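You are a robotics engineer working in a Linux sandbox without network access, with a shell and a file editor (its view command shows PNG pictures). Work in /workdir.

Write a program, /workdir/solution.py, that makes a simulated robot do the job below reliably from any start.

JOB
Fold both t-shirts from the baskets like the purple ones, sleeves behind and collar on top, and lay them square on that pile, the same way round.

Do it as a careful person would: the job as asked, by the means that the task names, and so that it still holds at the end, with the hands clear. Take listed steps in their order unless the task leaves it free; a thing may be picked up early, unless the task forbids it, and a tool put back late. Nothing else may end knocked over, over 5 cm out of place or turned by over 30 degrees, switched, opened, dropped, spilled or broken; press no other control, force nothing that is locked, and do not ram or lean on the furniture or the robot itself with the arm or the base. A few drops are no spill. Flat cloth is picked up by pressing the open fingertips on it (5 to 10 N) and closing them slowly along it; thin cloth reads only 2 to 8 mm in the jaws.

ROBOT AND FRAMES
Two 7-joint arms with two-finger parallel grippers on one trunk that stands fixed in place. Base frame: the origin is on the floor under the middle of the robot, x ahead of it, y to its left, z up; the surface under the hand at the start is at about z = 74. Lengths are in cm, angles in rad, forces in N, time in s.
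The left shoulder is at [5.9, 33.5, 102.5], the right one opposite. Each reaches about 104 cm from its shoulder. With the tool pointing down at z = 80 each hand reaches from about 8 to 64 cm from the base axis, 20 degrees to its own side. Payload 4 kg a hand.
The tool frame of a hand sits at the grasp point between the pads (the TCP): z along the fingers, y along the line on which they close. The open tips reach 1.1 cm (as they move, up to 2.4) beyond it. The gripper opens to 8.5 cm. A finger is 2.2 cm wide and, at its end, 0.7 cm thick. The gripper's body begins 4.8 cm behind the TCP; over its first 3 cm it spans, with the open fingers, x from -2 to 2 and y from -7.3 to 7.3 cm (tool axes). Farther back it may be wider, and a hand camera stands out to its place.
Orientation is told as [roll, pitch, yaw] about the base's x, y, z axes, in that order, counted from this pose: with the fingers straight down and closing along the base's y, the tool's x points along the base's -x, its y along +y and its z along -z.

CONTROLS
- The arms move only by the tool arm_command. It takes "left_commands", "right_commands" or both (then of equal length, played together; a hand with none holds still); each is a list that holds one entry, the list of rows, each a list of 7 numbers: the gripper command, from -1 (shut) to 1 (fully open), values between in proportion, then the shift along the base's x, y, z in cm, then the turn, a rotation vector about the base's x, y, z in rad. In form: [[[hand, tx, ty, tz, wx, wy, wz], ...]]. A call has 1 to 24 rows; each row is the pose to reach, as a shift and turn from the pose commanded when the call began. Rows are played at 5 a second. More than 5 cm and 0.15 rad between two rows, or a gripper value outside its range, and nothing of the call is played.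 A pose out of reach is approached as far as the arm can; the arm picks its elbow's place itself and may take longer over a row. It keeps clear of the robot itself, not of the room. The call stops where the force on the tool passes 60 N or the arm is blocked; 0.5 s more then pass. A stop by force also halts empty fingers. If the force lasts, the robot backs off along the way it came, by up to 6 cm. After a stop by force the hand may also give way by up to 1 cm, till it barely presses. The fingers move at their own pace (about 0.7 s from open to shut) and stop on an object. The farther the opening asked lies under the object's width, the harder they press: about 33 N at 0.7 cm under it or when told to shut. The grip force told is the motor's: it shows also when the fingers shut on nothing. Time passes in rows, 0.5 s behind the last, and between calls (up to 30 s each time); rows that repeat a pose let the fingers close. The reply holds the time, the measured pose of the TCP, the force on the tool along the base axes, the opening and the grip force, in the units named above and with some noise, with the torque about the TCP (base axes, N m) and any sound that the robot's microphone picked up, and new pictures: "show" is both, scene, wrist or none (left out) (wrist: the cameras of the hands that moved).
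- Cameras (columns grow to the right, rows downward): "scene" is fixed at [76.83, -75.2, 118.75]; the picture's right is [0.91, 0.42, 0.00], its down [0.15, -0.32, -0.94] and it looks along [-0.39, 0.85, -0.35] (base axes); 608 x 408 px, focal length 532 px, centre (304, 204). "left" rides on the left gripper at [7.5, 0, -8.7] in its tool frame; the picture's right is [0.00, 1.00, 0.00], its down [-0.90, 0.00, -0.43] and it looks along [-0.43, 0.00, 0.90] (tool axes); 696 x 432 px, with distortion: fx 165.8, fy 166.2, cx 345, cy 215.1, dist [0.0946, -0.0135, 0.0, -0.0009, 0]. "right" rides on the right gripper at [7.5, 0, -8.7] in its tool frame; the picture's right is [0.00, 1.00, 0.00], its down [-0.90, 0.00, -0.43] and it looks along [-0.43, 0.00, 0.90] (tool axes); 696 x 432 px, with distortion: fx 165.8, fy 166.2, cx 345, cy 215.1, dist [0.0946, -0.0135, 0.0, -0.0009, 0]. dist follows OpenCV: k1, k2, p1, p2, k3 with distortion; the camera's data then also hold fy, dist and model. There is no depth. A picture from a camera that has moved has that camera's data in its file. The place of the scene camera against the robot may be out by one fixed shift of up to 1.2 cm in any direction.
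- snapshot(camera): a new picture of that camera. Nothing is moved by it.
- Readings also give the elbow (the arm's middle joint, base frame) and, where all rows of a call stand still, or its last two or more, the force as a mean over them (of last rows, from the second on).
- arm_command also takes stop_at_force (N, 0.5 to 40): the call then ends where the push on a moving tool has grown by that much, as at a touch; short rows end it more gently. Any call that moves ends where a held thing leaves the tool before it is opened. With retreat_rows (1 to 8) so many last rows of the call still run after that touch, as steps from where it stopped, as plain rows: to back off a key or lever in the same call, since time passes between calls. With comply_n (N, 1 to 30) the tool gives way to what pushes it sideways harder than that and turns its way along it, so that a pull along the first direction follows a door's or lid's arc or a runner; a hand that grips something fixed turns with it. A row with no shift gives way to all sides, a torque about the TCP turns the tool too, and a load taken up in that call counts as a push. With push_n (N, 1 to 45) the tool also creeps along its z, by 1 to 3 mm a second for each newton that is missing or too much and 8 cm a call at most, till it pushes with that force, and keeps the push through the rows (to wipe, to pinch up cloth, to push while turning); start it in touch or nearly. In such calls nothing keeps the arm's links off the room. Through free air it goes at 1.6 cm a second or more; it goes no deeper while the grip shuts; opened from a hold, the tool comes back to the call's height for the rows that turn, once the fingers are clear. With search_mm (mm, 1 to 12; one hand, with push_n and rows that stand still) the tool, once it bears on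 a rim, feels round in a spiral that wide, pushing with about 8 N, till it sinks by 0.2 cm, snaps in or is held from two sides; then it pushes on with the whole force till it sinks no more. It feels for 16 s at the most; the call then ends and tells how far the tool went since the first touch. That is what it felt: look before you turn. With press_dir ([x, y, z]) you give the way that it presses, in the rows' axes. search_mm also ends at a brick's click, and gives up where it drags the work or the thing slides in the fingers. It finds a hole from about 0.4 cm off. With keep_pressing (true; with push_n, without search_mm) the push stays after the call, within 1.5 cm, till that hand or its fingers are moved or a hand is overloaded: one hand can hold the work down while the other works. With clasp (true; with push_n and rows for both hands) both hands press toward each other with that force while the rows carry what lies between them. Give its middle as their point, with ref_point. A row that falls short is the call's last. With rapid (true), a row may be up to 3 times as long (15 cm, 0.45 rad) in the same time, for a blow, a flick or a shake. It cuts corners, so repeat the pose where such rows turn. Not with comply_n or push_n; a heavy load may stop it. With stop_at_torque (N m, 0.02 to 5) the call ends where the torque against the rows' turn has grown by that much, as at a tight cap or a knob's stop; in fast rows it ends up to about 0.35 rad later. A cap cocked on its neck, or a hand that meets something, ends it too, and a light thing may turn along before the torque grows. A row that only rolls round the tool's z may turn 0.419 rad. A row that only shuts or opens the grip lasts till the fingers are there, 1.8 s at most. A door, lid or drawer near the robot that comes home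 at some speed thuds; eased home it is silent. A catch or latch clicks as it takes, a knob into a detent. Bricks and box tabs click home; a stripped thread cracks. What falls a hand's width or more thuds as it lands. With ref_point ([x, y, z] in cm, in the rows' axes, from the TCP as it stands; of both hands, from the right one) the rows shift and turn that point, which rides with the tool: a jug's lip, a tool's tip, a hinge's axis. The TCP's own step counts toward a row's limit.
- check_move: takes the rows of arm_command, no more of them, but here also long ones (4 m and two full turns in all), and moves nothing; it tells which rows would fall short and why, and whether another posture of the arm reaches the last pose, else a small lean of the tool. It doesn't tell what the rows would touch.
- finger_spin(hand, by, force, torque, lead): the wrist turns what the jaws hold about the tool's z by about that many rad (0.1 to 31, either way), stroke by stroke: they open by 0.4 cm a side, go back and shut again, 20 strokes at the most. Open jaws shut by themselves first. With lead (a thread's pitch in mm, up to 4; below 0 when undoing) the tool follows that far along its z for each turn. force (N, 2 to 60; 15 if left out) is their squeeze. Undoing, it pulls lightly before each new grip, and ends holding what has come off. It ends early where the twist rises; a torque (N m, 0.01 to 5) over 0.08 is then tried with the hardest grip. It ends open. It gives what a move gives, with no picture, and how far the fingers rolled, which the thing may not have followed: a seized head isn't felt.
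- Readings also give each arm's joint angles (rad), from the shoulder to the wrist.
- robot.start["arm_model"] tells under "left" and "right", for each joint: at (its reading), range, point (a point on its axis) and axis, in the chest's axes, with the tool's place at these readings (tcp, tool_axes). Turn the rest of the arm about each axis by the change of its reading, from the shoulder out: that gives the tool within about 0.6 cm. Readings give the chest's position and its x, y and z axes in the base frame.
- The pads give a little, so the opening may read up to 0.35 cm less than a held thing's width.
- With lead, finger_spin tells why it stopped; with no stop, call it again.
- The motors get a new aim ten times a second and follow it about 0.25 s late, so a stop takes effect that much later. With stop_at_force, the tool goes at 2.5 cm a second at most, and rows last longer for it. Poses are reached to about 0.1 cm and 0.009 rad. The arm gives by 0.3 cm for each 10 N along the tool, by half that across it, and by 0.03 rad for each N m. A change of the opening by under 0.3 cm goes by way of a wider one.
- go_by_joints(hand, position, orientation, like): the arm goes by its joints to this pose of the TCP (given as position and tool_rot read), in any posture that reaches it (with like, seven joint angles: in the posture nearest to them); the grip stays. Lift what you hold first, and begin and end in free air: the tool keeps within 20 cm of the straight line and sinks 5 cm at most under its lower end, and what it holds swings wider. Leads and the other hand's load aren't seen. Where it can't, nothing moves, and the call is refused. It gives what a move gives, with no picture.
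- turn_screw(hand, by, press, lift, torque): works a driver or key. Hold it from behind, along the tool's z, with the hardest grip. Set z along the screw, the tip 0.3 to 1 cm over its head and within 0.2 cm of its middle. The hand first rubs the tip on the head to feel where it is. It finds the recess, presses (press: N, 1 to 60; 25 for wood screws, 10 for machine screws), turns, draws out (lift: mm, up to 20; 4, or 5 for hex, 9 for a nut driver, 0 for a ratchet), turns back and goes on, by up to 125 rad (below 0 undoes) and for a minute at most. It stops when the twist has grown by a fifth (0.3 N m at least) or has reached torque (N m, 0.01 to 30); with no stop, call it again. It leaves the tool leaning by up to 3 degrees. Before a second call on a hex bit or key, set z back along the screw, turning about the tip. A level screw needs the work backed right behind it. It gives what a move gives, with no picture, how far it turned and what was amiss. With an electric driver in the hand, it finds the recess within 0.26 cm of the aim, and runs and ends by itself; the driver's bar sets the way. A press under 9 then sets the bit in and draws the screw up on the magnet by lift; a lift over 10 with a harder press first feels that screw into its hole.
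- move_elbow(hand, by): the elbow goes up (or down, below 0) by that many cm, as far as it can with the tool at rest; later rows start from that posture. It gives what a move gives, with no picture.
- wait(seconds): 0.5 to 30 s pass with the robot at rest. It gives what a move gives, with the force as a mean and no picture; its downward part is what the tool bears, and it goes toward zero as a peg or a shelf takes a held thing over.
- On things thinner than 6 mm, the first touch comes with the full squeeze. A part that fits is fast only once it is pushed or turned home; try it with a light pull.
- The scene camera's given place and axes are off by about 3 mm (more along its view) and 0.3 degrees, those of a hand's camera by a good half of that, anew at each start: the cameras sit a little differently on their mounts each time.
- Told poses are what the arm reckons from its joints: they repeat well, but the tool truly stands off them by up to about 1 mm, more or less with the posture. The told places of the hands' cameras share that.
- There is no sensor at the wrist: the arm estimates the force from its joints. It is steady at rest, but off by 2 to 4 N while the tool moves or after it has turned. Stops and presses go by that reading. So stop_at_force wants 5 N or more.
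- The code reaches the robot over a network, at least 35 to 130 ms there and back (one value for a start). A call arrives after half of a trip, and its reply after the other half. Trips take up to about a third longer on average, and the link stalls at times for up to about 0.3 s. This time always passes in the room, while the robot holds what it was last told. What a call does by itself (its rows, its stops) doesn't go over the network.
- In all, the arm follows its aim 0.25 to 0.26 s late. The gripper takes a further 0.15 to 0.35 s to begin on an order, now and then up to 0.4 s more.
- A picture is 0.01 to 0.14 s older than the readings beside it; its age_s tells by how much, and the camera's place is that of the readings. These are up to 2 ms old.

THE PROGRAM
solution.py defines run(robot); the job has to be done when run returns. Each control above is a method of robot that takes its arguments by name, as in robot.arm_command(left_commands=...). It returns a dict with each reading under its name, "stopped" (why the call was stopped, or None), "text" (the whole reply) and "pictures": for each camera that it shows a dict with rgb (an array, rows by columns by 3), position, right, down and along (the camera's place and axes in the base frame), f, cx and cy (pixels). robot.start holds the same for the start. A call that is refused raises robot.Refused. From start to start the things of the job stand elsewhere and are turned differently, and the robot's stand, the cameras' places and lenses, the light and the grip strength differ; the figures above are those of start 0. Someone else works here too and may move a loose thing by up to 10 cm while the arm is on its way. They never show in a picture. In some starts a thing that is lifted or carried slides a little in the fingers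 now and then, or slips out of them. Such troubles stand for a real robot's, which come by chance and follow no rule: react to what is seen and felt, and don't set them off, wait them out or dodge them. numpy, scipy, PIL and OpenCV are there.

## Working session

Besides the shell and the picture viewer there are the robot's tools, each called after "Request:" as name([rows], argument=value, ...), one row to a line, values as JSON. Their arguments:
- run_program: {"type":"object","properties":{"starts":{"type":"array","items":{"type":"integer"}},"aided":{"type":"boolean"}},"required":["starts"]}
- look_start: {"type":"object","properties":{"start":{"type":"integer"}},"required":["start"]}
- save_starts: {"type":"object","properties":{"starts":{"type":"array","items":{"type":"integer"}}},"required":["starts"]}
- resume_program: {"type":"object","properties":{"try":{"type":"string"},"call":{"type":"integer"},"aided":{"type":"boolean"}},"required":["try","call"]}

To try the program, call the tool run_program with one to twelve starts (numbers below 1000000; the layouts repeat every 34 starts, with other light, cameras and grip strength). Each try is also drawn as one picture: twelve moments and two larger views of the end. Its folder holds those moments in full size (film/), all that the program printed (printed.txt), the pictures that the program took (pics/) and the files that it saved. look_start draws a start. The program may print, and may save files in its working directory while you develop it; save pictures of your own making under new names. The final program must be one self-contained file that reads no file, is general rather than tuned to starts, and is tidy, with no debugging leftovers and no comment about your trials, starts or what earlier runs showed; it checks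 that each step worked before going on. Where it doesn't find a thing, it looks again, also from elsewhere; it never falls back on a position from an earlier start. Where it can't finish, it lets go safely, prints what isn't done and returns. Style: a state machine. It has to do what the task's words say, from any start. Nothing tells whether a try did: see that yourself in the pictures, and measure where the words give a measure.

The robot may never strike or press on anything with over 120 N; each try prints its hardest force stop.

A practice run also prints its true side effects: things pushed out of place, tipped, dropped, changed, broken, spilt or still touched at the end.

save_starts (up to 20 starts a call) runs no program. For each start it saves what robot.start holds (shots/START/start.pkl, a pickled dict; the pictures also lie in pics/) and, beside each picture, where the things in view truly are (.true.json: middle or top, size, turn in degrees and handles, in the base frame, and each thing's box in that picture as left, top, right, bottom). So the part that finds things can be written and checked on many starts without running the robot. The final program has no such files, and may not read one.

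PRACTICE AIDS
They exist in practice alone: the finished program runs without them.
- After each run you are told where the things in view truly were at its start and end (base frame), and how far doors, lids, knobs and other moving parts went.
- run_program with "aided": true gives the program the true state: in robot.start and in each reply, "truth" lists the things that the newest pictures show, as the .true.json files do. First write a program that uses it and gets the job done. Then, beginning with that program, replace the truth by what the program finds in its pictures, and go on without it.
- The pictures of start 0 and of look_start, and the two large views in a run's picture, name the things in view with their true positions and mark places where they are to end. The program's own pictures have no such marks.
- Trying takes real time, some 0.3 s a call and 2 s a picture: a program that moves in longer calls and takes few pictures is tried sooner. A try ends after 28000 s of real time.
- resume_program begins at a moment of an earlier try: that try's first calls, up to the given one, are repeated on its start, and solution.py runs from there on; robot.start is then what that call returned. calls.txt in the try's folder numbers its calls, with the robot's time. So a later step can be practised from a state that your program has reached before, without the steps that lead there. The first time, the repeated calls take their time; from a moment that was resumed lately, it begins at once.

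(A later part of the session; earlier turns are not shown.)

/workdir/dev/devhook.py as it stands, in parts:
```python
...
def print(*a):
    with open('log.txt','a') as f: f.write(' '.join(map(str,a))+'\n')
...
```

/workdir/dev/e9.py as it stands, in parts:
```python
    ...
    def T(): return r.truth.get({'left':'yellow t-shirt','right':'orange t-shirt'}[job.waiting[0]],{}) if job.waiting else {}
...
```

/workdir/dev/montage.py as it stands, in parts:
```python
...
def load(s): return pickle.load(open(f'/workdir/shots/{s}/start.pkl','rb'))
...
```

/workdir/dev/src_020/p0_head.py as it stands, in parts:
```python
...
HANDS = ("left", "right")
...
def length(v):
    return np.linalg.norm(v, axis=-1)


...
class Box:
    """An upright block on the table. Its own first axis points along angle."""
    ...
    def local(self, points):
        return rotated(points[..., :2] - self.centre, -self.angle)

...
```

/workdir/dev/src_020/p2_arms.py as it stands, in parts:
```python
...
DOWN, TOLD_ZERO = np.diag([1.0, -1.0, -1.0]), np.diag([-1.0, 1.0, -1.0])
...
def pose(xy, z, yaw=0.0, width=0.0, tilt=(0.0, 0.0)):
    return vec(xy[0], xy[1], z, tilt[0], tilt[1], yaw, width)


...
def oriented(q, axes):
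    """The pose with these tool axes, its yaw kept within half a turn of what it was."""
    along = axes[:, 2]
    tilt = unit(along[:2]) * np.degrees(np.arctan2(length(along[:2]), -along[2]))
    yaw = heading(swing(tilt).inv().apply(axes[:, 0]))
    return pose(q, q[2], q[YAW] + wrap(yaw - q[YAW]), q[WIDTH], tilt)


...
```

View /workdir/view/a.jpg

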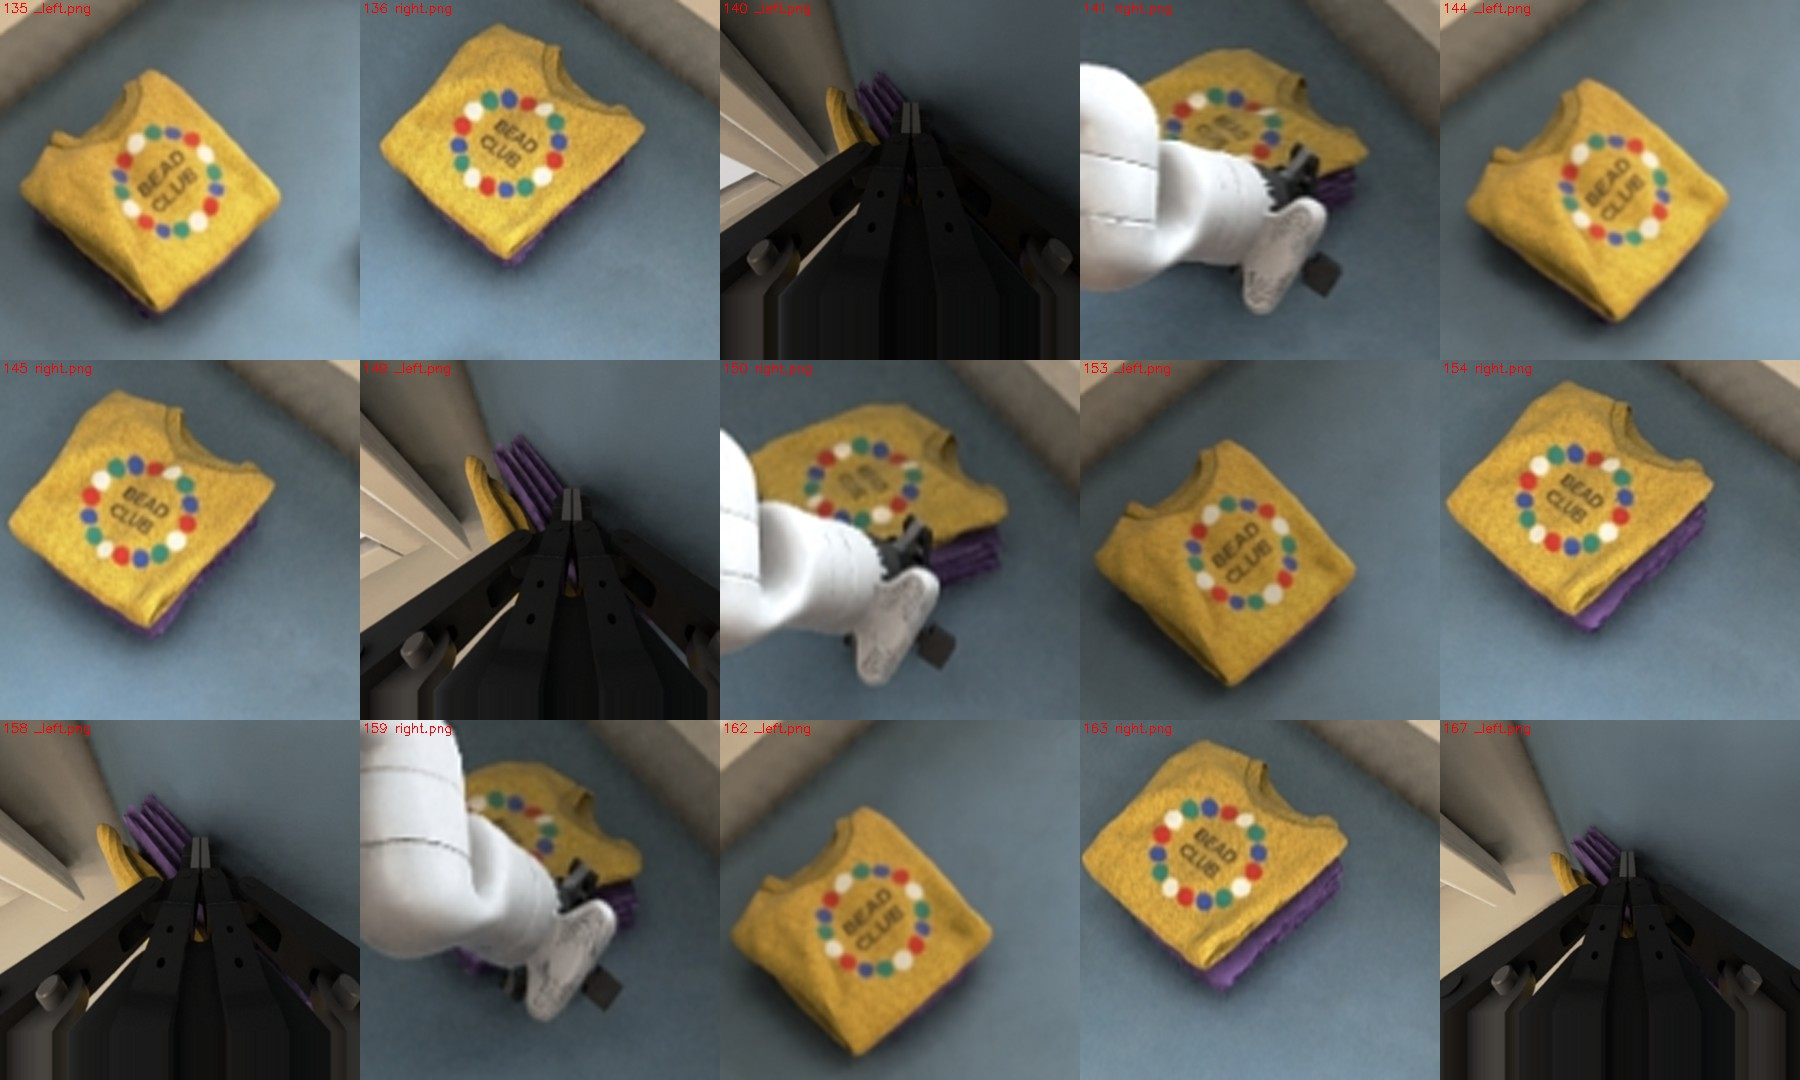

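```bash
cd /workdir/dev; cat > v35.py <<'E'
from lib import *
np.set_printoptions(linewidth=220,precision=1,suppress=True)
rows=[]
for pre in sys.argv[1:]:
  for d in sorted(glob.glob(f'/workdir/runs/{pre}_start*')):
    rec=pickle.load(open(d+'/rec.pkl','rb')); T={}; last=None; push=None; prev=None
    for n,k,kw,rep in rec:
        if k=='arm_command' and kw.get('stop_at_force')==25:
            h=min(HANDS,key=lambda h:rep[h+'_position'][2]); ax=Rotation.from_euler('xyz',rep[h+'_tool_rot']).as_matrix()@TOLD_ZERO
            q=oriented(pose((0,0),0),ax); c=np.array(kw[h+'_commands'][0]); push=dict(n=n,h=h[0],q=q[3:6].round(),anew=prev[2].get('stop_at_force')==12,dy=c[-1,2],dt=rep['time']-prev[3]['time'],rows=len(c),tip=rep[h+'_position']+2.4*ax[:,2],F=rep[h+'_ft_force'])
        prev=(n,k,kw,rep)
        for t in rep.get('truth',[]) or []:
            nm=t['name']; nm='pile%d'%(t['centre'][2]>76) if 'purple' in nm else nm[:2]; T[nm]=(n,t)
        if k=='snapshot' and 'pile1' in T and T['pile1'][0]==n and 'ye' in T and T['ye'][0]==n and T['ye'][1]['centre'][2]>77.6:
            P=T['pile1'][1]; B=Box(np.array(P['centre'][:2]),P['yaw']+90); cur=B.local(np.array(T['ye'][1]['centre'])); two='or' in T and T['or'][1]['centre'][2]>80
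            if last is not None:
                if push: rows.append((d[-3:],push['n'],push['h'],push['anew'],two,push['dy'],B.centre[1]-last[1].centre[1],*(cur-last[0]),*push['q'],*B.local(push['tip']),push['tip'][2],push['dt'],B.centre[0],B.angle-last[1].angle))
                elif np.abs(cur-last[0]).max()>0.3 and length(cur)<12 and length(last[0])<12: print('no push',d[-3:],n,cur-last[0])
            push=None; last=(cur,B)
pickle.dump(rows,open('/tmp/strokes.pkl','wb'))
for sgn in (1,-1):
  for anew in (True,False):
    for two in (False,True):
        R=np.array([r[5:] for r in rows if np.sign(r[5])==sgn and r[3]==anew and r[4]==two],float)
        if len(R): print(sgn,'anew' if anew else 'touch','two' if two else 'one',len(R),'moved',R[:,1].mean().round(1),'shift',R[:,2:4].mean(0).round(2).tolist(),'sd',R[:,2:4].std(0).round(2).tolist())
for r in rows:
    if r[0] in('528','574','522','517','547'): print(*r[:5],np.array(r[5:],float))
E
python3 v35.py 020 021
```

```text
Traceback (most recent call last):
  File "/workdir/dev/v35.py", line 10, in <module>
    q=oriented(pose((0,0),0),ax); c=np.array(kw[h+'_commands'][0]); push=dict(n=n,h=h[0],q=q[3:6].round(),anew=prev[2].get('stop_at_force')==12,dy=c[-1,2],dt=rep['time']-prev[3]['time'],rows=len(c),tip=rep[h+'_position']+2.4*ax[:,2],F=rep[h+'_ft_force'])
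                                                                                                                                                                          ~~~~~~~^^^^^^^^
KeyError: 'time'
```

```bash
cd /workdir/dev; sed -i "s/        prev=(n,k,kw,rep)/        prev=(n,k,kw,rep) if 'time' in rep else prev/" v35.py; python3 v35.py 020 021
```

```text
no push 559 288 [-0.5  0.1]
1 anew one 59 moved 7.4 shift [-0.01, 0.43] sd [0.06, 0.29]
1 anew two 55 moved 7.1 shift [-0.04, 0.59] sd [0.11, 0.44]
1 touch one 6 moved 6.9 shift [0.01, 0.13] sd [0.06, 0.08]
1 touch two 3 moved 4.5 shift [0.0, 0.2] sd [0.03, 0.11]
-1 anew one 18 moved -6.1 shift [-0.03, 0.01] sd [0.08, 0.43]
-1 touch one 46 moved -6.4 shift [0.06, -0.06] sd [0.3, 0.14]
517 122 l True False [ 10.1   7.7  -0.1   0.2  -1.   24.  -73.    0.2  -9.9  75.    4.9  65.    2. ]
517 125 l False False [  7.8   7.9   0.    0.1  -0.   24.  -73.   -0.7  -9.9  74.8   5.4  64.4   1. ]
517 134 l True False [  4.8   2.9   0.    0.1  -3.   24.  -68.   -2.7  -9.9  75.    2.8  64.5  -5. ]
517 219 l True False [ -8.7  -7.    0.   -0.3  21.  -20.   31.    0.9  10.2  75.    4.3  64.9   2. ]
517 222 l False False [ -6.8  -6.4  -0.    0.   16.  -27.   31.    0.4   9.9  75.3   5.9  65.8   6. ]
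517 225 l False False [ -4.4  -5.3   0.   -0.2  16.  -26.   32.    3.1  10.2  74.7   6.2  65.5  -4. ]
517 253 l True True [ 10.2   7.9   0.    0.5  -1.   24.  -74.   -0.2  -9.8  75.1   4.9  64.5   3. ]
517 262 l True True [ 10.2   8.6  -0.    0.7  -1.   24.  -73.   -2.1  -9.9  75.    4.9  64.6  -7. ]
517 271 l True True [  7.1   5.3   0.1   0.   -0.   24.  -74.   -0.   -9.9  75.    3.6  64.1   2. ]
522 112 l True False [  9.2   7.2  -0.1   0.6   9.   24.  -75.    0.1  -9.8  75.    4.5  74.7  -2. ]
522 189 l True False [ -8.7  -7.2  -0.1  -0.2  15.  -18.  -75.    0.7  10.5  74.9   4.3  74.6   1. ]
522 192 l False False [ -2.3  -2.1   0.    0.   15.  -24.  -75.    0.8  10.2  75.2   3.5  74.6   1. ]
522 217 l True True [ 10.2   7.9   0.    0.4   6.   21.  -75.   -0.3  -9.8  74.9   4.8  74.2   0. ]
522 220 l False True [  4.    4.1   0.    0.2   6.   24.  -75.   -0.4  -9.7  74.9   3.7  74.1   1. ]
528 133 r True False [ 10.2   7.3  -0.1   0.6  45.   24.  -75.   -0.7 -10.   75.4   5.8  95.9  -4. ]
528 136 r False False [  6.8   6.7   0.1   0.3  45.   24.  -75.    0.2 -10.   75.2   5.9  95.5  -1. ]
528 147 l True False [ 10.    7.6  -0.1   0.1  60.   17.  -60.    2.3 -10.   75.6   4.8  96.2 -14. ]
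528 156 l True False [ 10.4   8.1  -0.    0.2  56.   20.  -79.    2.3 -10.2  75.4   5.2  96.3  11. ]
528 165 l True False [ 10.1   7.9  -0.    0.3  45.   24.  -75.    0.7 -10.   75.3   4.9  96.4  -4. ]
528 174 l True False [ 10.3   8.1  -0.2   0.4  45.   23.  -76.    2.1 -10.2  75.3   5.7  95.9   6. ]
528 184 l True False [  5.6   3.4   0.    0.2  46.   24.  -75.    1.  -10.   75.3   3.   95.6   0. ]
528 299 l True False [ -8.7  -6.6   0.   -0.2  48.  -21.  -75.    0.4  10.1  75.8   4.3  95.7   5. ]
528 302 l False False [ -7.   -7.9   0.1   0.1  45.  -20.  -74.    1.8  10.8  74.8   6.3  95.   -5. ]
528 305 l False False [ -7.2  -6.2   0.1  -0.1  42.  -21.  -75.    0.5  10.3  76.1   5.8  95.    2. ]
528 308 l False False [ -6.2  -7.6  -0.1  -0.1  38.  -24.  -76.    0.3  11.3  74.8   6.   94.9   0. ]
528 311 l False False [ -7.6  -7.9   0.1  -0.1  39.  -24.  -75.    0.3  11.3  74.8   5.2  94.9   1. ]
528 321 l True False [ -9.   -7.7  -0.1  -0.3  45.  -24.   75.    0.6  11.2  75.4   4.3  94.8  -2. ]
528 324 l False False [ -2.6  -2.6  -0.   -0.1  45.  -24.   75.    1.3  11.2  75.3   3.6  94.5   0. ]
528 352 r True True [ 10.2   8.4  -0.4   1.7  45.   24.  -75.    0.7 -10.2  75.3   5.7  93.7   3. ]
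528 363 l True True [ 10.1   8.3   0.    0.2  57.   22.  -59.   -1.6  -9.9  75.3   4.8  94.5  -4. ]
528 373 l True True [ 10.1   8.4  -0.3   0.7  51.   24.  -75.    0.4 -10.   75.5   4.8  94.1   2. ]
528 383 l True True [ 10.2   8.2  -0.    0.8  45.   24.  -75.   -1.1 -10.   75.4   5.   94.4  -2. ]
528 392 l True True [ 10.1   8.1  -0.2   1.3  45.   23.  -75.   -0.4 -10.   75.3   4.9  94.7   0. ]
528 401 l True True [ 10.2   7.8   0.    1.   45.   24.  -75.    0.2  -9.9  75.3   4.8  94.4   1. ]
547 120 l True False [ 10.2   8.1  -0.1   1.   48.   24.  -75.    0.5 -10.1  75.4   4.9  89.9   0. ]
547 129 l True False [ 10.2   8.3  -0.    0.6  45.   24.  -75.    0.5 -10.1  75.4   5.1  89.5  -1. ]
547 238 l False False [ -5.1  -6.7   0.   -0.3  33.  -21.  -90.   -0.4  10.2  75.2   2.6  90.2   4. ]
547 241 l False False [ -6.9  -7.2  -0.   -0.1  33.  -24.  -90.    1.4  10.2  75.2   6.3  90.   -1. ]
547 244 l False False [ -1.5  -1.6  -0.   -0.1  36.  -24.  -90.    2.5  10.2  75.1   3.8  89.8  -1. ]
547 270 l True True [ 10.1   8.   -0.1   1.2  45.   24.  -74.    0.3 -10.1  75.3   5.   89.4   0. ]
547 279 l True True [ 10.1   8.2   0.    0.5  42.   24.  -75.   -0.3 -10.   75.3   5.   89.4   0. ]
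547 288 l True True [  4.3   2.1  -0.1   0.2  39.   24.  -75.   -0.   -9.9  75.3   2.6  89.3  -2. ]
574 131 l True False [ 10.1   7.7  -0.1   0.1   0.   24.  -76.    0.4  -9.8  74.8   4.8  64.8   4. ]
574 141 l True False [ 10.2   8.    0.    0.3  -0.   24.  -75.   -0.8  -9.8  75.    4.9  64.7  -2. ]
574 144 l False False [  7.3   7.4  -0.    0.2   0.   24.  -75.   -0.6  -9.9  74.9   5.4  64.5   3. ]
574 147 l False False [  7.4   7.4   0.1   0.    0.   24.  -75.   -1.7  -9.8  74.9   5.5  64.8  -2. ]
574 234 l True False [ -8.7  -6.7  -0.1  -0.1  33.  -21.   46.    0.8  10.2  75.5   4.3  65.1   1. ]
574 237 l False False [ -6.8  -7.4   0.1  -0.2  33.  -27.   45.    0.8  10.4  74.8   5.5  65.2   0. ]
574 240 l False False [ -7.1  -6.3  -0.   -0.3  24.  -27.   45.    1.    9.9  75.8   5.3  65.3   1. ]
574 243 l False False [ -6.6  -7.7  -0.1  -0.1  15.  -27.   45.    1.2  10.5  74.3   5.7  65.4   0. ]
574 246 l False False [ -2.6  -2.2  -0.   -0.1   9.  -27.   45.    1.5  10.2  75.3   3.8  65.3   1. ]
574 274 l True True [ 10.2   7.8   0.    0.3  -0.   24.  -75.   -1.3  -9.7  74.9   4.9  65.   -1. ]
574 284 l True True [ 10.1   7.9  -0.    0.5   0.   24.  -75.   -1.   -9.8  74.9   4.8  64.8   0. ]
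574 287 l False True [  7.5   7.7  -0.    0.3  -0.   24.  -75.   -1.7 -10.   74.9   6.   65.   -2. ]
574 298 l True True [ 10.1   8.3  -0.1   0.8  -0.   24.  -74.   -1.3  -9.8  75.    4.8  65.   -1. ]
574 308 l True True [  3.7   1.9   0.    0.    0.   24.  -75.   -0.5  -9.9  75.    2.2  64.9   1. ]
```

```bash
cd /workdir; wc -l src/*.py; cat src/p0_head.py
```

```text
   92 src/p0_head.py
  317 src/p1_vision.py
  306 src/p2_arms.py
  676 src/p3_job.py
 1391 total
"""Folds the two t-shirts from the baskets and lays them on the purple pile.

Each shirt is drawn out of its basket, spread face down between the baskets with its collar toward
the robot, folded in from both sides and once across, and turned over onto the pile with both hands.
The right-hand basket is slid aside for room, and the pile is slid within reach of both hands; both
are put back. Lengths are in cm and angles in degrees, in the robot's base frame.
"""
from contextlib import suppress
from dataclasses import dataclass, replace
from itertools import permutations

import cv2
import numpy as np
from scipy.spatial.transform import Rotation

HANDS = ("left", "right")
SIDE = {"left": 1.0, "right": -1.0}
OTHER = {"left": "right", "right": "left"}

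TABLE, TABLE_DEPTH = 74.0, 70.0
BASKET_SIZE, BASKET_TOP = (23.5, 28.0), 78.0
PILE_SIZE, PILE_TOP = (22.9, 18.9), 78.2
SHIRT_WIDTH, SHIRT_LENGTH, FOLDED_HEIGHT = 31.5, 43.0, 3.0


class Trouble(Exception):
    """A step did not go as it should have."""


# ---------------------------------------------------------------- plane geometry

def vec(*values):
    return np.array(values, float)


def length(v):
    return np.linalg.norm(v, axis=-1)


def unit(v):
    return v / np.maximum(length(v), 1e-9)[..., None]


def heading(v):
    return np.degrees(np.arctan2(v[..., 1], v[..., 0]))


def towards(angle):
    return np.stack([np.cos(np.radians(angle)), np.sin(np.radians(angle))], -1)


def wrap(angle, period=360.0):
    return (angle + period / 2) % period - period / 2


def rotated(points, angle):
    return points[..., :1] * towards(angle) + points[..., 1:2] * towards(angle + 90)


def combinations(*axes):
    return np.stack(np.meshgrid(*axes, indexing="ij"), -1).reshape(-1, len(axes)).astype(float)


@dataclass(frozen=True)
class Box:
    """An upright block on the table. Its own first axis points along angle."""
    centre: np.ndarray
    angle: float = 0.0
    size: tuple = (0.0, 0.0)
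    top: float = TABLE

    def local(self, points):
        return rotated(points[..., :2] - self.centre, -self.angle)

    def point(self, along, across):
        return self.centre + rotated(vec(along, across), self.angle)

    def corners(self):
        return self.centre + rotated(combinations((-0.5, 0.5), (-0.5, 0.5)) * self.size, self.angle)

    def distance(self, points):
        """How far points of the plane or of space lie outside the block; below zero inside it."""
        beyond = np.abs(self.local(points)) - np.divide(self.size, 2)
        beyond = np.concatenate([beyond, points[..., 2:] - self.top], -1)
        return length(np.maximum(beyond, 0)) + np.minimum(beyond.max(-1), 0)

    def walls(self):
        (long, wide), thickness = self.size, 0.6
        ends = [(self.point(side * (long - thickness) / 2, 0), (thickness, wide)) for side in (-1, 1)]
        flanks = [(self.point(0, side * (wide - thickness) / 2), (long, thickness)) for side in (-1, 1)]
        return [replace(self, centre=centre, size=size) for centre, size in ends + flanks]
```

```bash
cd /workdir; cat src/p2_arms.py
```

```text
# ---------------------------------------------------------------- hand poses
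# A pose is a row of seven numbers: the place of the shut fingertips (3), the way and angle by which the
# fingers point away from straight down (2), the yaw, and the opening. At yaw 0 the camera is on the
# side away from the robot and the jaws close along y.

PLACE, TILT, YAW, WIDTH = slice(0, 3), slice(3, 5), 5, 6
UPRIGHT = np.array([1, 1, 1, 0, 0, 1, 1])
OPEN, TIP_BEYOND_TCP, PAD_HALF_WIDTH = 8.5, 2.4, 1.1
UPPER_ARM, FOREARM, WRIST_TO_TIP, ELBOW_ROOM = 42.1, 31.4, 33.4, 8.5
CAMERA = vec(7.5, 0, -11.1)
DOWN, TOLD_ZERO = np.diag([1.0, -1.0, -1.0]), np.diag([-1.0, 1.0, -1.0])

# Balls that fill a hand: toward the camera, sideways, share of the opening added to that, behind the tip, radius.
FINGER_BALLS = np.array([(0, 0.3, 0.5, 0.9, 0.8), (0, 0.6, 0.5, 3.0, 1.1), (1.1, 0.8, 0.5, 4.8, 0.9),
                         (-1.1, 0.8, 0.5, 4.8, 0.9), (0, 2.5, 0.5, 5.2, 0.8), (0, 4.0, 0.35, 7.0, 0.8),
                         (0, 5.4, 0.12, 8.8, 0.9)])
BODY_BALLS = np.array([(0, 0, 0, 13.0, 3.8), (0, 0, 0, 19.0, 4.2), (0, 0, 0, 26.0, 4.7),
                       (0, 0, 0, WRIST_TO_TIP, 4.9), (7.5, 0, 0, 11.8, 2.4)])
HAND_BALLS = np.vstack([FINGER_BALLS, FINGER_BALLS * (1, -1, -1, 1, 1), BODY_BALLS])
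BALL_RADII = np.concatenate([HAND_BALLS[:, 4], np.full(7, 4.9)])
BULKY, ELBOW = np.r_[6, 13:len(BALL_RADII)], len(HAND_BALLS) + 3


def pose(xy, z, yaw=0.0, width=0.0, tilt=(0.0, 0.0)):
    return vec(xy[0], xy[1], z, tilt[0], tilt[1], yaw, width)


def changed(q, shift=(0.0, 0.0), rise=0.0, z=None, width=None, turn=0.0):
    q = q + vec(*shift, rise, 0, 0, turn, 0)
    q[..., TILT] = rotated(q[..., TILT], turn)
    q[..., 2] = q[..., 2] if z is None else z
    q[..., WIDTH] = q[..., WIDTH] if width is None else width
    return q


def swing(tilt):
    return Rotation.from_rotvec(np.stack([tilt[..., 1], -tilt[..., 0], 0 * tilt[..., 0]], -1), degrees=True)


def tool_axes(q):
    spin = Rotation.from_rotvec(q[..., YAW, None] * vec(0, 0, 1), degrees=True)
    return (swing(q[..., TILT]) * spin).as_matrix() @ DOWN


def oriented(q, axes):
    """The pose with these tool axes, its yaw kept within half a turn of what it was."""
    along = axes[:, 2]
    tilt = unit(along[:2]) * np.degrees(np.arctan2(length(along[:2]), -along[2]))
    yaw = heading(swing(tilt).inv().apply(axes[:, 0]))
    return pose(q, q[2], q[YAW] + wrap(yaw - q[YAW]), q[WIDTH], tilt)


def pitched(q, way, angle):
    """The pose swung about a level axis so that the fingers point further toward a direction."""
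    return oriented(q, swing(way * angle).as_matrix() @ tool_axes(q))


def variations(q, tilts, turns, costs):
    poses = np.tile(q, (len(tilts), 1))
    poses[:, TILT] += tilts
    poses[:, YAW] += turns
    return poses, costs


def free_options(q):
    """Ways to have the fingertips at a place in the air, and how far each strays from the wished pose."""
    angle, way, turn = combinations(np.r_[0:30:3, 30:110:5], np.arange(0, 360, 15), (0, -25, 25, -50, 50)).T
    return variations(q, angle[:, None] * towards(way), turn, angle + 1.2 * np.abs(turn))


def pinch_options(xy, z, yaw, width, lean=0.0, twist_cost=0.8):
    """Ways to stand on a place with the jaws level; lean is the wished tilt toward yaw."""
    twist, flip, extra, askew = combinations(np.arange(-90, 91, 10), (0, 180, -180), np.arange(-63, 64, 3), (0, -6, 6)).T
    tilts = extra[:, None] * towards(yaw + twist) + askew[:, None] * towards(yaw + twist + 90)
    costs = np.abs(extra - lean) + twist_cost * np.abs(twist) + 2.5 * np.abs(askew) + 0.06 * np.abs(yaw + flip)
    poses, costs = variations(pose(xy, z, yaw, width), tilts, twist + flip, costs)
    poses[:, 2] += PAD_HALF_WIDTH * np.sin(np.radians(length(tilts)))
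    return poses, costs


def view_options(xy, z, height=47.0):
    """Ways to have a hand's camera look down on a place, with the place clear of the fingers in the picture."""
    ahead, aside, lower = combinations(np.arange(-12, 61, 4), np.arange(-40, 41, 5), (0, 6, 12)).T
    slant = np.column_stack([ahead, aside])
    poses, costs = variations(pose(xy, z + height, 0, OPEN, (9, 0)), slant, 0, length(slant) + 1.2 * lower)
    poses[:, :2] -= ((height - lower) * np.tan(np.radians(length(slant))))[:, None] * unit(slant)
    poses[:, PLACE] -= tool_axes(poses) @ CAMERA + lower[:, None] * vec(0, 0, 1)
    return poses, costs


def foresee_elbow(model, joints, rows):
    """The elbow's place in the chest's axes after each of some rows, as the arm follows them by least joint motion."""
    points, axes, places, first = np.array(model["point"]), unit(np.array(model["axis"])), [], None
    for row in np.repeat(rows, 3, 0):
        turn, shift, chain = np.eye(3), np.zeros(3), []
        for point, axis, spin in zip(points, axes, Rotation.from_rotvec(axes * (joints - model["at"])[:, None]).as_matrix()):
            chain.append((turn @ point + shift, turn @ axis))
            turn, shift = turn @ spin, shift + turn @ (point - spin @ point)
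        (pivots, hinges), tcp = np.swapaxes(chain, 0, 1), turn @ model["tcp"] + shift
        first = first or (tcp, turn)
        twist = Rotation.from_rotvec(row[4:]) * Rotation.from_matrix(first[1] @ turn.T)
        jacobian = np.vstack([np.cross(hinges, tcp - pivots).T, 30 * hinges.T])
        error = np.concatenate([first[0] + row[1:4] - tcp, 30 * twist.as_rotvec()])
        joints = joints + jacobian.T @ np.linalg.solve(jacobian @ jacobian.T + 0.5 * np.eye(6), error)
        places.append(pivots[3])
    return np.array(places[2::3])


class Arms:
    """Chooses poses that are within reach and clear of things, and moves the hands through them."""

    def __init__(self, robot):
        self.robot, start = robot, robot.start
        chest = vec(*start["chest position"])
        self.shoulder = {hand: chest + start["arm_model"][hand]["point"][1] for hand in HANDS}
        self.trunk = [Box(chest[:2], 0.0, (6, 6), 300.0)] + [Box(at[:2], 0.0, (11, 11), at[2] + 6) for at in self.shoulder.values()]
        self.wall, self.obstacles, self.at = np.inf, [], {hand: pose((0, 0), 0, width=OPEN) for hand in HANDS}
        self.read(start)

    def bearing(self, hand, point):
        return heading(point[..., :2] - self.shoulder[hand][:2])

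    def read(self, reply):
        """Takes the poses from a reply; the wrist's joints tell how far each hand is wound round."""
        self.reply = reply
        for hand in HANDS:
            axes = Rotation.from_euler("xyz", reply[hand + "_tool_rot"]).as_matrix() @ TOLD_ZERO
            tip = reply[hand + "_position"] + TIP_BEYOND_TCP * axes[:, 2]
            twist, bend, roll = reply[hand + "_joint angles"][4:]
            yaw = self.bearing(hand, tip) - SIDE[hand] * np.degrees(roll + twist * np.cos(bend))
            self.at[hand] = oriented(pose(tip, tip[2], yaw, self.at[hand][WIDTH]), axes)

    def holds(self, hand):
        return self.at[hand][WIDTH] == 0 and self.reply[hand + "_gripper_width"] > 0.08

    def posture(self, hand, poses):
        """For each pose: the centres of the balls that fill the arm, elbow up, and how far it overstrains it."""
        axes, shoulder = tool_axes(poses), self.shoulder[hand]
        ahead, aside, share, behind = HAND_BALLS[:, :4].T
        local = np.stack(np.broadcast_arrays(ahead, aside + share * poses[:, WIDTH, None], -behind), -1)
        balls = poses[:, None, PLACE] + local @ axes.transpose(0, 2, 1)
        wrist = poses[:, PLACE] - WRIST_TO_TIP * axes[..., 2] - shoulder
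        span, out = length(wrist), length(wrist[:, :2])
        cosine = (span ** 2 + UPPER_ARM ** 2 - FOREARM ** 2) / (2 * span * UPPER_ARM)
        slope = np.arctan2(wrist[:, 2], out) + np.arccos(np.clip(cosine, -1, 1))
        elbow = UPPER_ARM * np.column_stack([np.cos(slope)[:, None] * unit(wrist[:, :2]), np.sin(slope)])
        links = [elbow * part for part in (0.4, 0.6, 0.8, 1.0)] + [elbow + (wrist - elbow) * part for part in (0.25, 0.5, 0.75)]
        bend = np.arccos(np.clip((unit(wrist - elbow) * axes[..., 2]).sum(-1), -1, 1))
        roll = np.abs(poses[:, YAW] - self.bearing(hand, poses))
        excess = [span - 71.3, 0.02 * (span - 66.0), 32.0 - span, 6 * (slope - 1.43), 30 * (bend - 1.85), 0.2 * (roll - 150)]
        return np.concatenate([balls, shoulder + np.stack(links, 1)], 1), np.maximum(excess, 0).sum(0)

    def hindrance(self, hand, poses):
        balls, strain = self.posture(hand, poses)
        clearance = (balls[..., 2] - BALL_RADII - TABLE + 0.9).clip(max=1.0)
        for box in self.trunk + self.obstacles:
            near = box.distance(balls[0, 0, :2]) < 45
            clearance = np.minimum(clearance, box.distance(balls) - BALL_RADII) if near else clearance
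        return balls, 50 * strain + (10 * (1.0 - clearance) + 30 * np.maximum(-clearance, 0)).sum(-1)

    @staticmethod
    def crowding(balls, others):
        gaps = length(balls[:, BULKY, None] - others[BULKY]) - BALL_RADII[BULKY, None] - BALL_RADII[BULKY]
        least = gaps.min((1, 2))
        return 6 * np.maximum(6.0 - least, 0) + 40 * np.maximum(3.0 - least, 0)

    def choose(self, options, others=None):
        """The best of each hand's (poses, costs), and what they cost together."""
        balls, costs, picked = {}, {}, {}
        for hand in HANDS:
            poses, wish = options.get(hand, ((others or self.at)[hand][None], 0.0))
            balls[hand], hindrance = self.hindrance(hand, poses)
            costs[hand] = wish + hindrance * (hand in options)
            picked[hand] = costs[hand].argmin()
        for share in (0.3, 1.0, 1.0):
            for hand in options:
                worthy = np.argsort(costs[hand])[:1200]
                crowding = self.crowding(balls[hand][worthy], balls[OTHER[hand]][picked[OTHER[hand]]])
                picked[hand] = worthy[(costs[hand][worthy] + share * crowding).argmin()]
        total = sum(costs[hand][picked[hand]] for hand in HANDS)
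        total += self.crowding(balls["left"][[picked["left"]]], balls["right"][picked["right"]])[0]
        return {hand: options[hand][0][picked[hand]] for hand in options}, total

    def eased(self, wishes):
        """Poses in the air, tilted and turned from the wished ones only as far as reach and room demand."""
        poses, cost = self.choose({hand: (q[None], 0.0) for hand, q in wishes.items()})
        return poses if cost < 3 else self.choose({hand: free_options(q) for hand, q in wishes.items()})[0]

    def row(self, hand, q):
        (old, new), axes = (self.at[hand], q), tool_axes(np.array([self.at[hand], q]))
        shift = new[PLACE] - old[PLACE] - TIP_BEYOND_TCP * (axes[1, :, 2] - axes[0, :, 2])
        turn = Rotation.from_matrix(axes[1] @ axes[0].T).as_rotvec()
        return [float(value) for value in (np.clip(2 * q[WIDTH] / OPEN - 1, -1, 1), *shift, *turn)]

    def commands(self, stations):
        return {hand + "_commands": [[self.row(hand, station[hand]) for station in stations]] for hand in stations[0]}

    def rows_along(self, path, step, turn_step, least):
        """The stations of a path cut into rows; each comes with the number of stations passed by then."""
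        rows, here = [], self.at
        for index, there in enumerate(path):
            count = least
            for hand in there:
                turns = Rotation.from_matrix(tool_axes(np.linspace(here[hand], there[hand], 7)))
                turn = 6 * (turns[1:] * turns[:-1].inv()).magnitude().max()
                count = max(count, int(np.ceil(max(length(there[hand][PLACE] - here[hand][PLACE]) / step, turn / turn_step))))
            for k in range(1, count + 1):
                rows.append(({hand: here[hand] + (q - here[hand]) * k / count for hand, q in there.items()}, index + (k == count)))
            here = there
        return rows

    def rows_clear_of_wall(self, stations):
        """How many of these rows can be played before the left elbow comes too near the wall."""
        if "left" not in stations[0]:
            return len(stations)
        rows = np.array([self.row("left", station["left"]) for station in stations])
        elbows = foresee_elbow(self.robot.start["arm_model"]["left"], np.array(self.reply["left_joint angles"]), rows)
        too_near = elbows[:, 1] > max(self.wall - ELBOW_ROOM, self.reply["left_elbow"][1] + 0.6)
        return too_near.argmax() if too_near.any() else len(stations)

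    def move(self, path, step=4.4, least_rows=1, **options):
        """Moves through a list of stations, each a pose for the same hand or hands."""
        while path:
            stations, passed = zip(*self.rows_along(path, step, 0.14, least_rows)[:24])
            count = self.rows_clear_of_wall(stations)
            if count < min(len(stations), 3):
                self.read(self.robot.move_elbow(hand="left", by=15))
                count = self.rows_clear_of_wall(stations)
            if count == 0:
                raise Trouble("the left elbow would meet the wall")
            reply, last = self.robot.arm_command(**self.commands(stations[:count]), show="none", **options), stations[count - 1]
            self.at.update({hand: q.copy() for hand, q in last.items()})
            self.read(reply)
            if reply["stopped"]:
                raise Trouble(reply["stopped"])
            if max(length(self.at[hand][PLACE] - q[PLACE]) for hand, q in last.items()) > (6.0 if "push_n" in options else 2.5):
                raise Trouble("a hand fell short of its pose")
            path = path[passed[count - 1]:]

    def can_follow(self, path):
        stations = [station for station, _ in self.rows_along(path, 100.0, 1.5, 1)][:24]
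        try:
            return "short" not in self.robot.check_move(**self.commands(stations))["text"]
        except self.robot.Refused:
            return True

    def plan(self, choices, route):
        """Of several sets of options, the best poses for which the robot can follow the route; and its paths."""
        ranked, first = [self.choose(options) for options in choices], None
        for _ in range(6):
            index = int(np.argmin([cost for _, cost in ranked]))
            picked = ranked[index][0]
            paths = route(picked)
            first = first or (picked, paths)
            if self.can_follow(sum(paths, [])):
                return picked, paths
            choices[index] = {hand: (poses, costs + 80 * (length(poses[:, 3:6] - picked[hand][3:6]) < 16))
                              for hand, (poses, costs) in choices[index].items()}
            ranked[index] = self.choose(choices[index])
        return first

    def suited(self, hand, options, *moves):
        """Options, charged also for how they would fare after each of some moves (shift, turn)."""
        poses, costs = options
        worthy = np.argsort(costs + self.hindrance(hand, poses)[1])[:2500]
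        poses, costs = poses[worthy], costs[worthy]
        return poses, costs + sum(self.hindrance(hand, changed(poses, shift, turn=turn))[1] for shift, turn in moves)

    def windable(self, hand, options, xy, turn):
        """Options, charged where the wrist could not go on to turn that far on the way to a place."""
        poses, costs = options
        return poses, costs + 5 * np.maximum(np.abs(poses[:, YAW] + turn - self.bearing(hand, xy)) - 125, 0)

    def lifted(self, poses, height):
        return self.eased({hand: changed(q, z=max(q[2], height)) for hand, q in poses.items()})

    def through(self, start, wishes):
        """A path in the air from a station through wished ones, eased at every 14 cm or 40 degrees."""
        path = [start]
        for wish in wishes:
            here, there = path[-1], self.eased(wish)
            legs = max(np.ceil(max(length((q - here[hand])[PLACE]) / 14, length((q - here[hand])[3:6]) / 40)) for hand, q in there.items())
            path += [self.eased({hand: here[hand] + (q - here[hand]) * k / legs for hand, q in there.items()}) for k in range(1, int(legs))]
            path.append(there)
        return path[1:]

    def way_to(self, goals, height):
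        """A path from where the hands are to their goals, by way of a safe height."""
        lifted = lambda poses: {hand: changed(poses[hand], z=max(poses[hand][2], height)) for hand in goals}
        low = lambda poses: min(poses[hand][2] for hand in goals) < height - 1
        return self.through(self.at, [lifted(self.at)] * int(low(self.at)) + [lifted(goals)]) + [goals] * int(low(goals))

    def straighten(self, hand):
        """Brings back up an elbow that has drifted to the side."""
        q = self.at[hand]
        elbow = self.posture(hand, q[None])[0][0, ELBOW]
        if length(elbow - self.reply[hand + "_elbow"]) > 4.0 or abs(self.reply[hand + "_joint angles"][2]) > 0.7:
            way = self.bearing(hand, q[PLACE] - WRIST_TO_TIP * tool_axes(q)[:, 2])
            like = np.radians([-SIDE[hand] * way, 30, 0, 85, 0, 70, SIDE[hand] * wrap(way - q[YAW])])
            self.read(self.robot.go_by_joints(hand=hand, position=self.reply[hand + "_position"],
                                              orientation=self.reply[hand + "_tool_rot"], like=like.tolist()))

    def pictures(self, hands=HANDS):
        return [self.robot.snapshot(camera=hand)["pictures"][hand] for hand in hands]
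```

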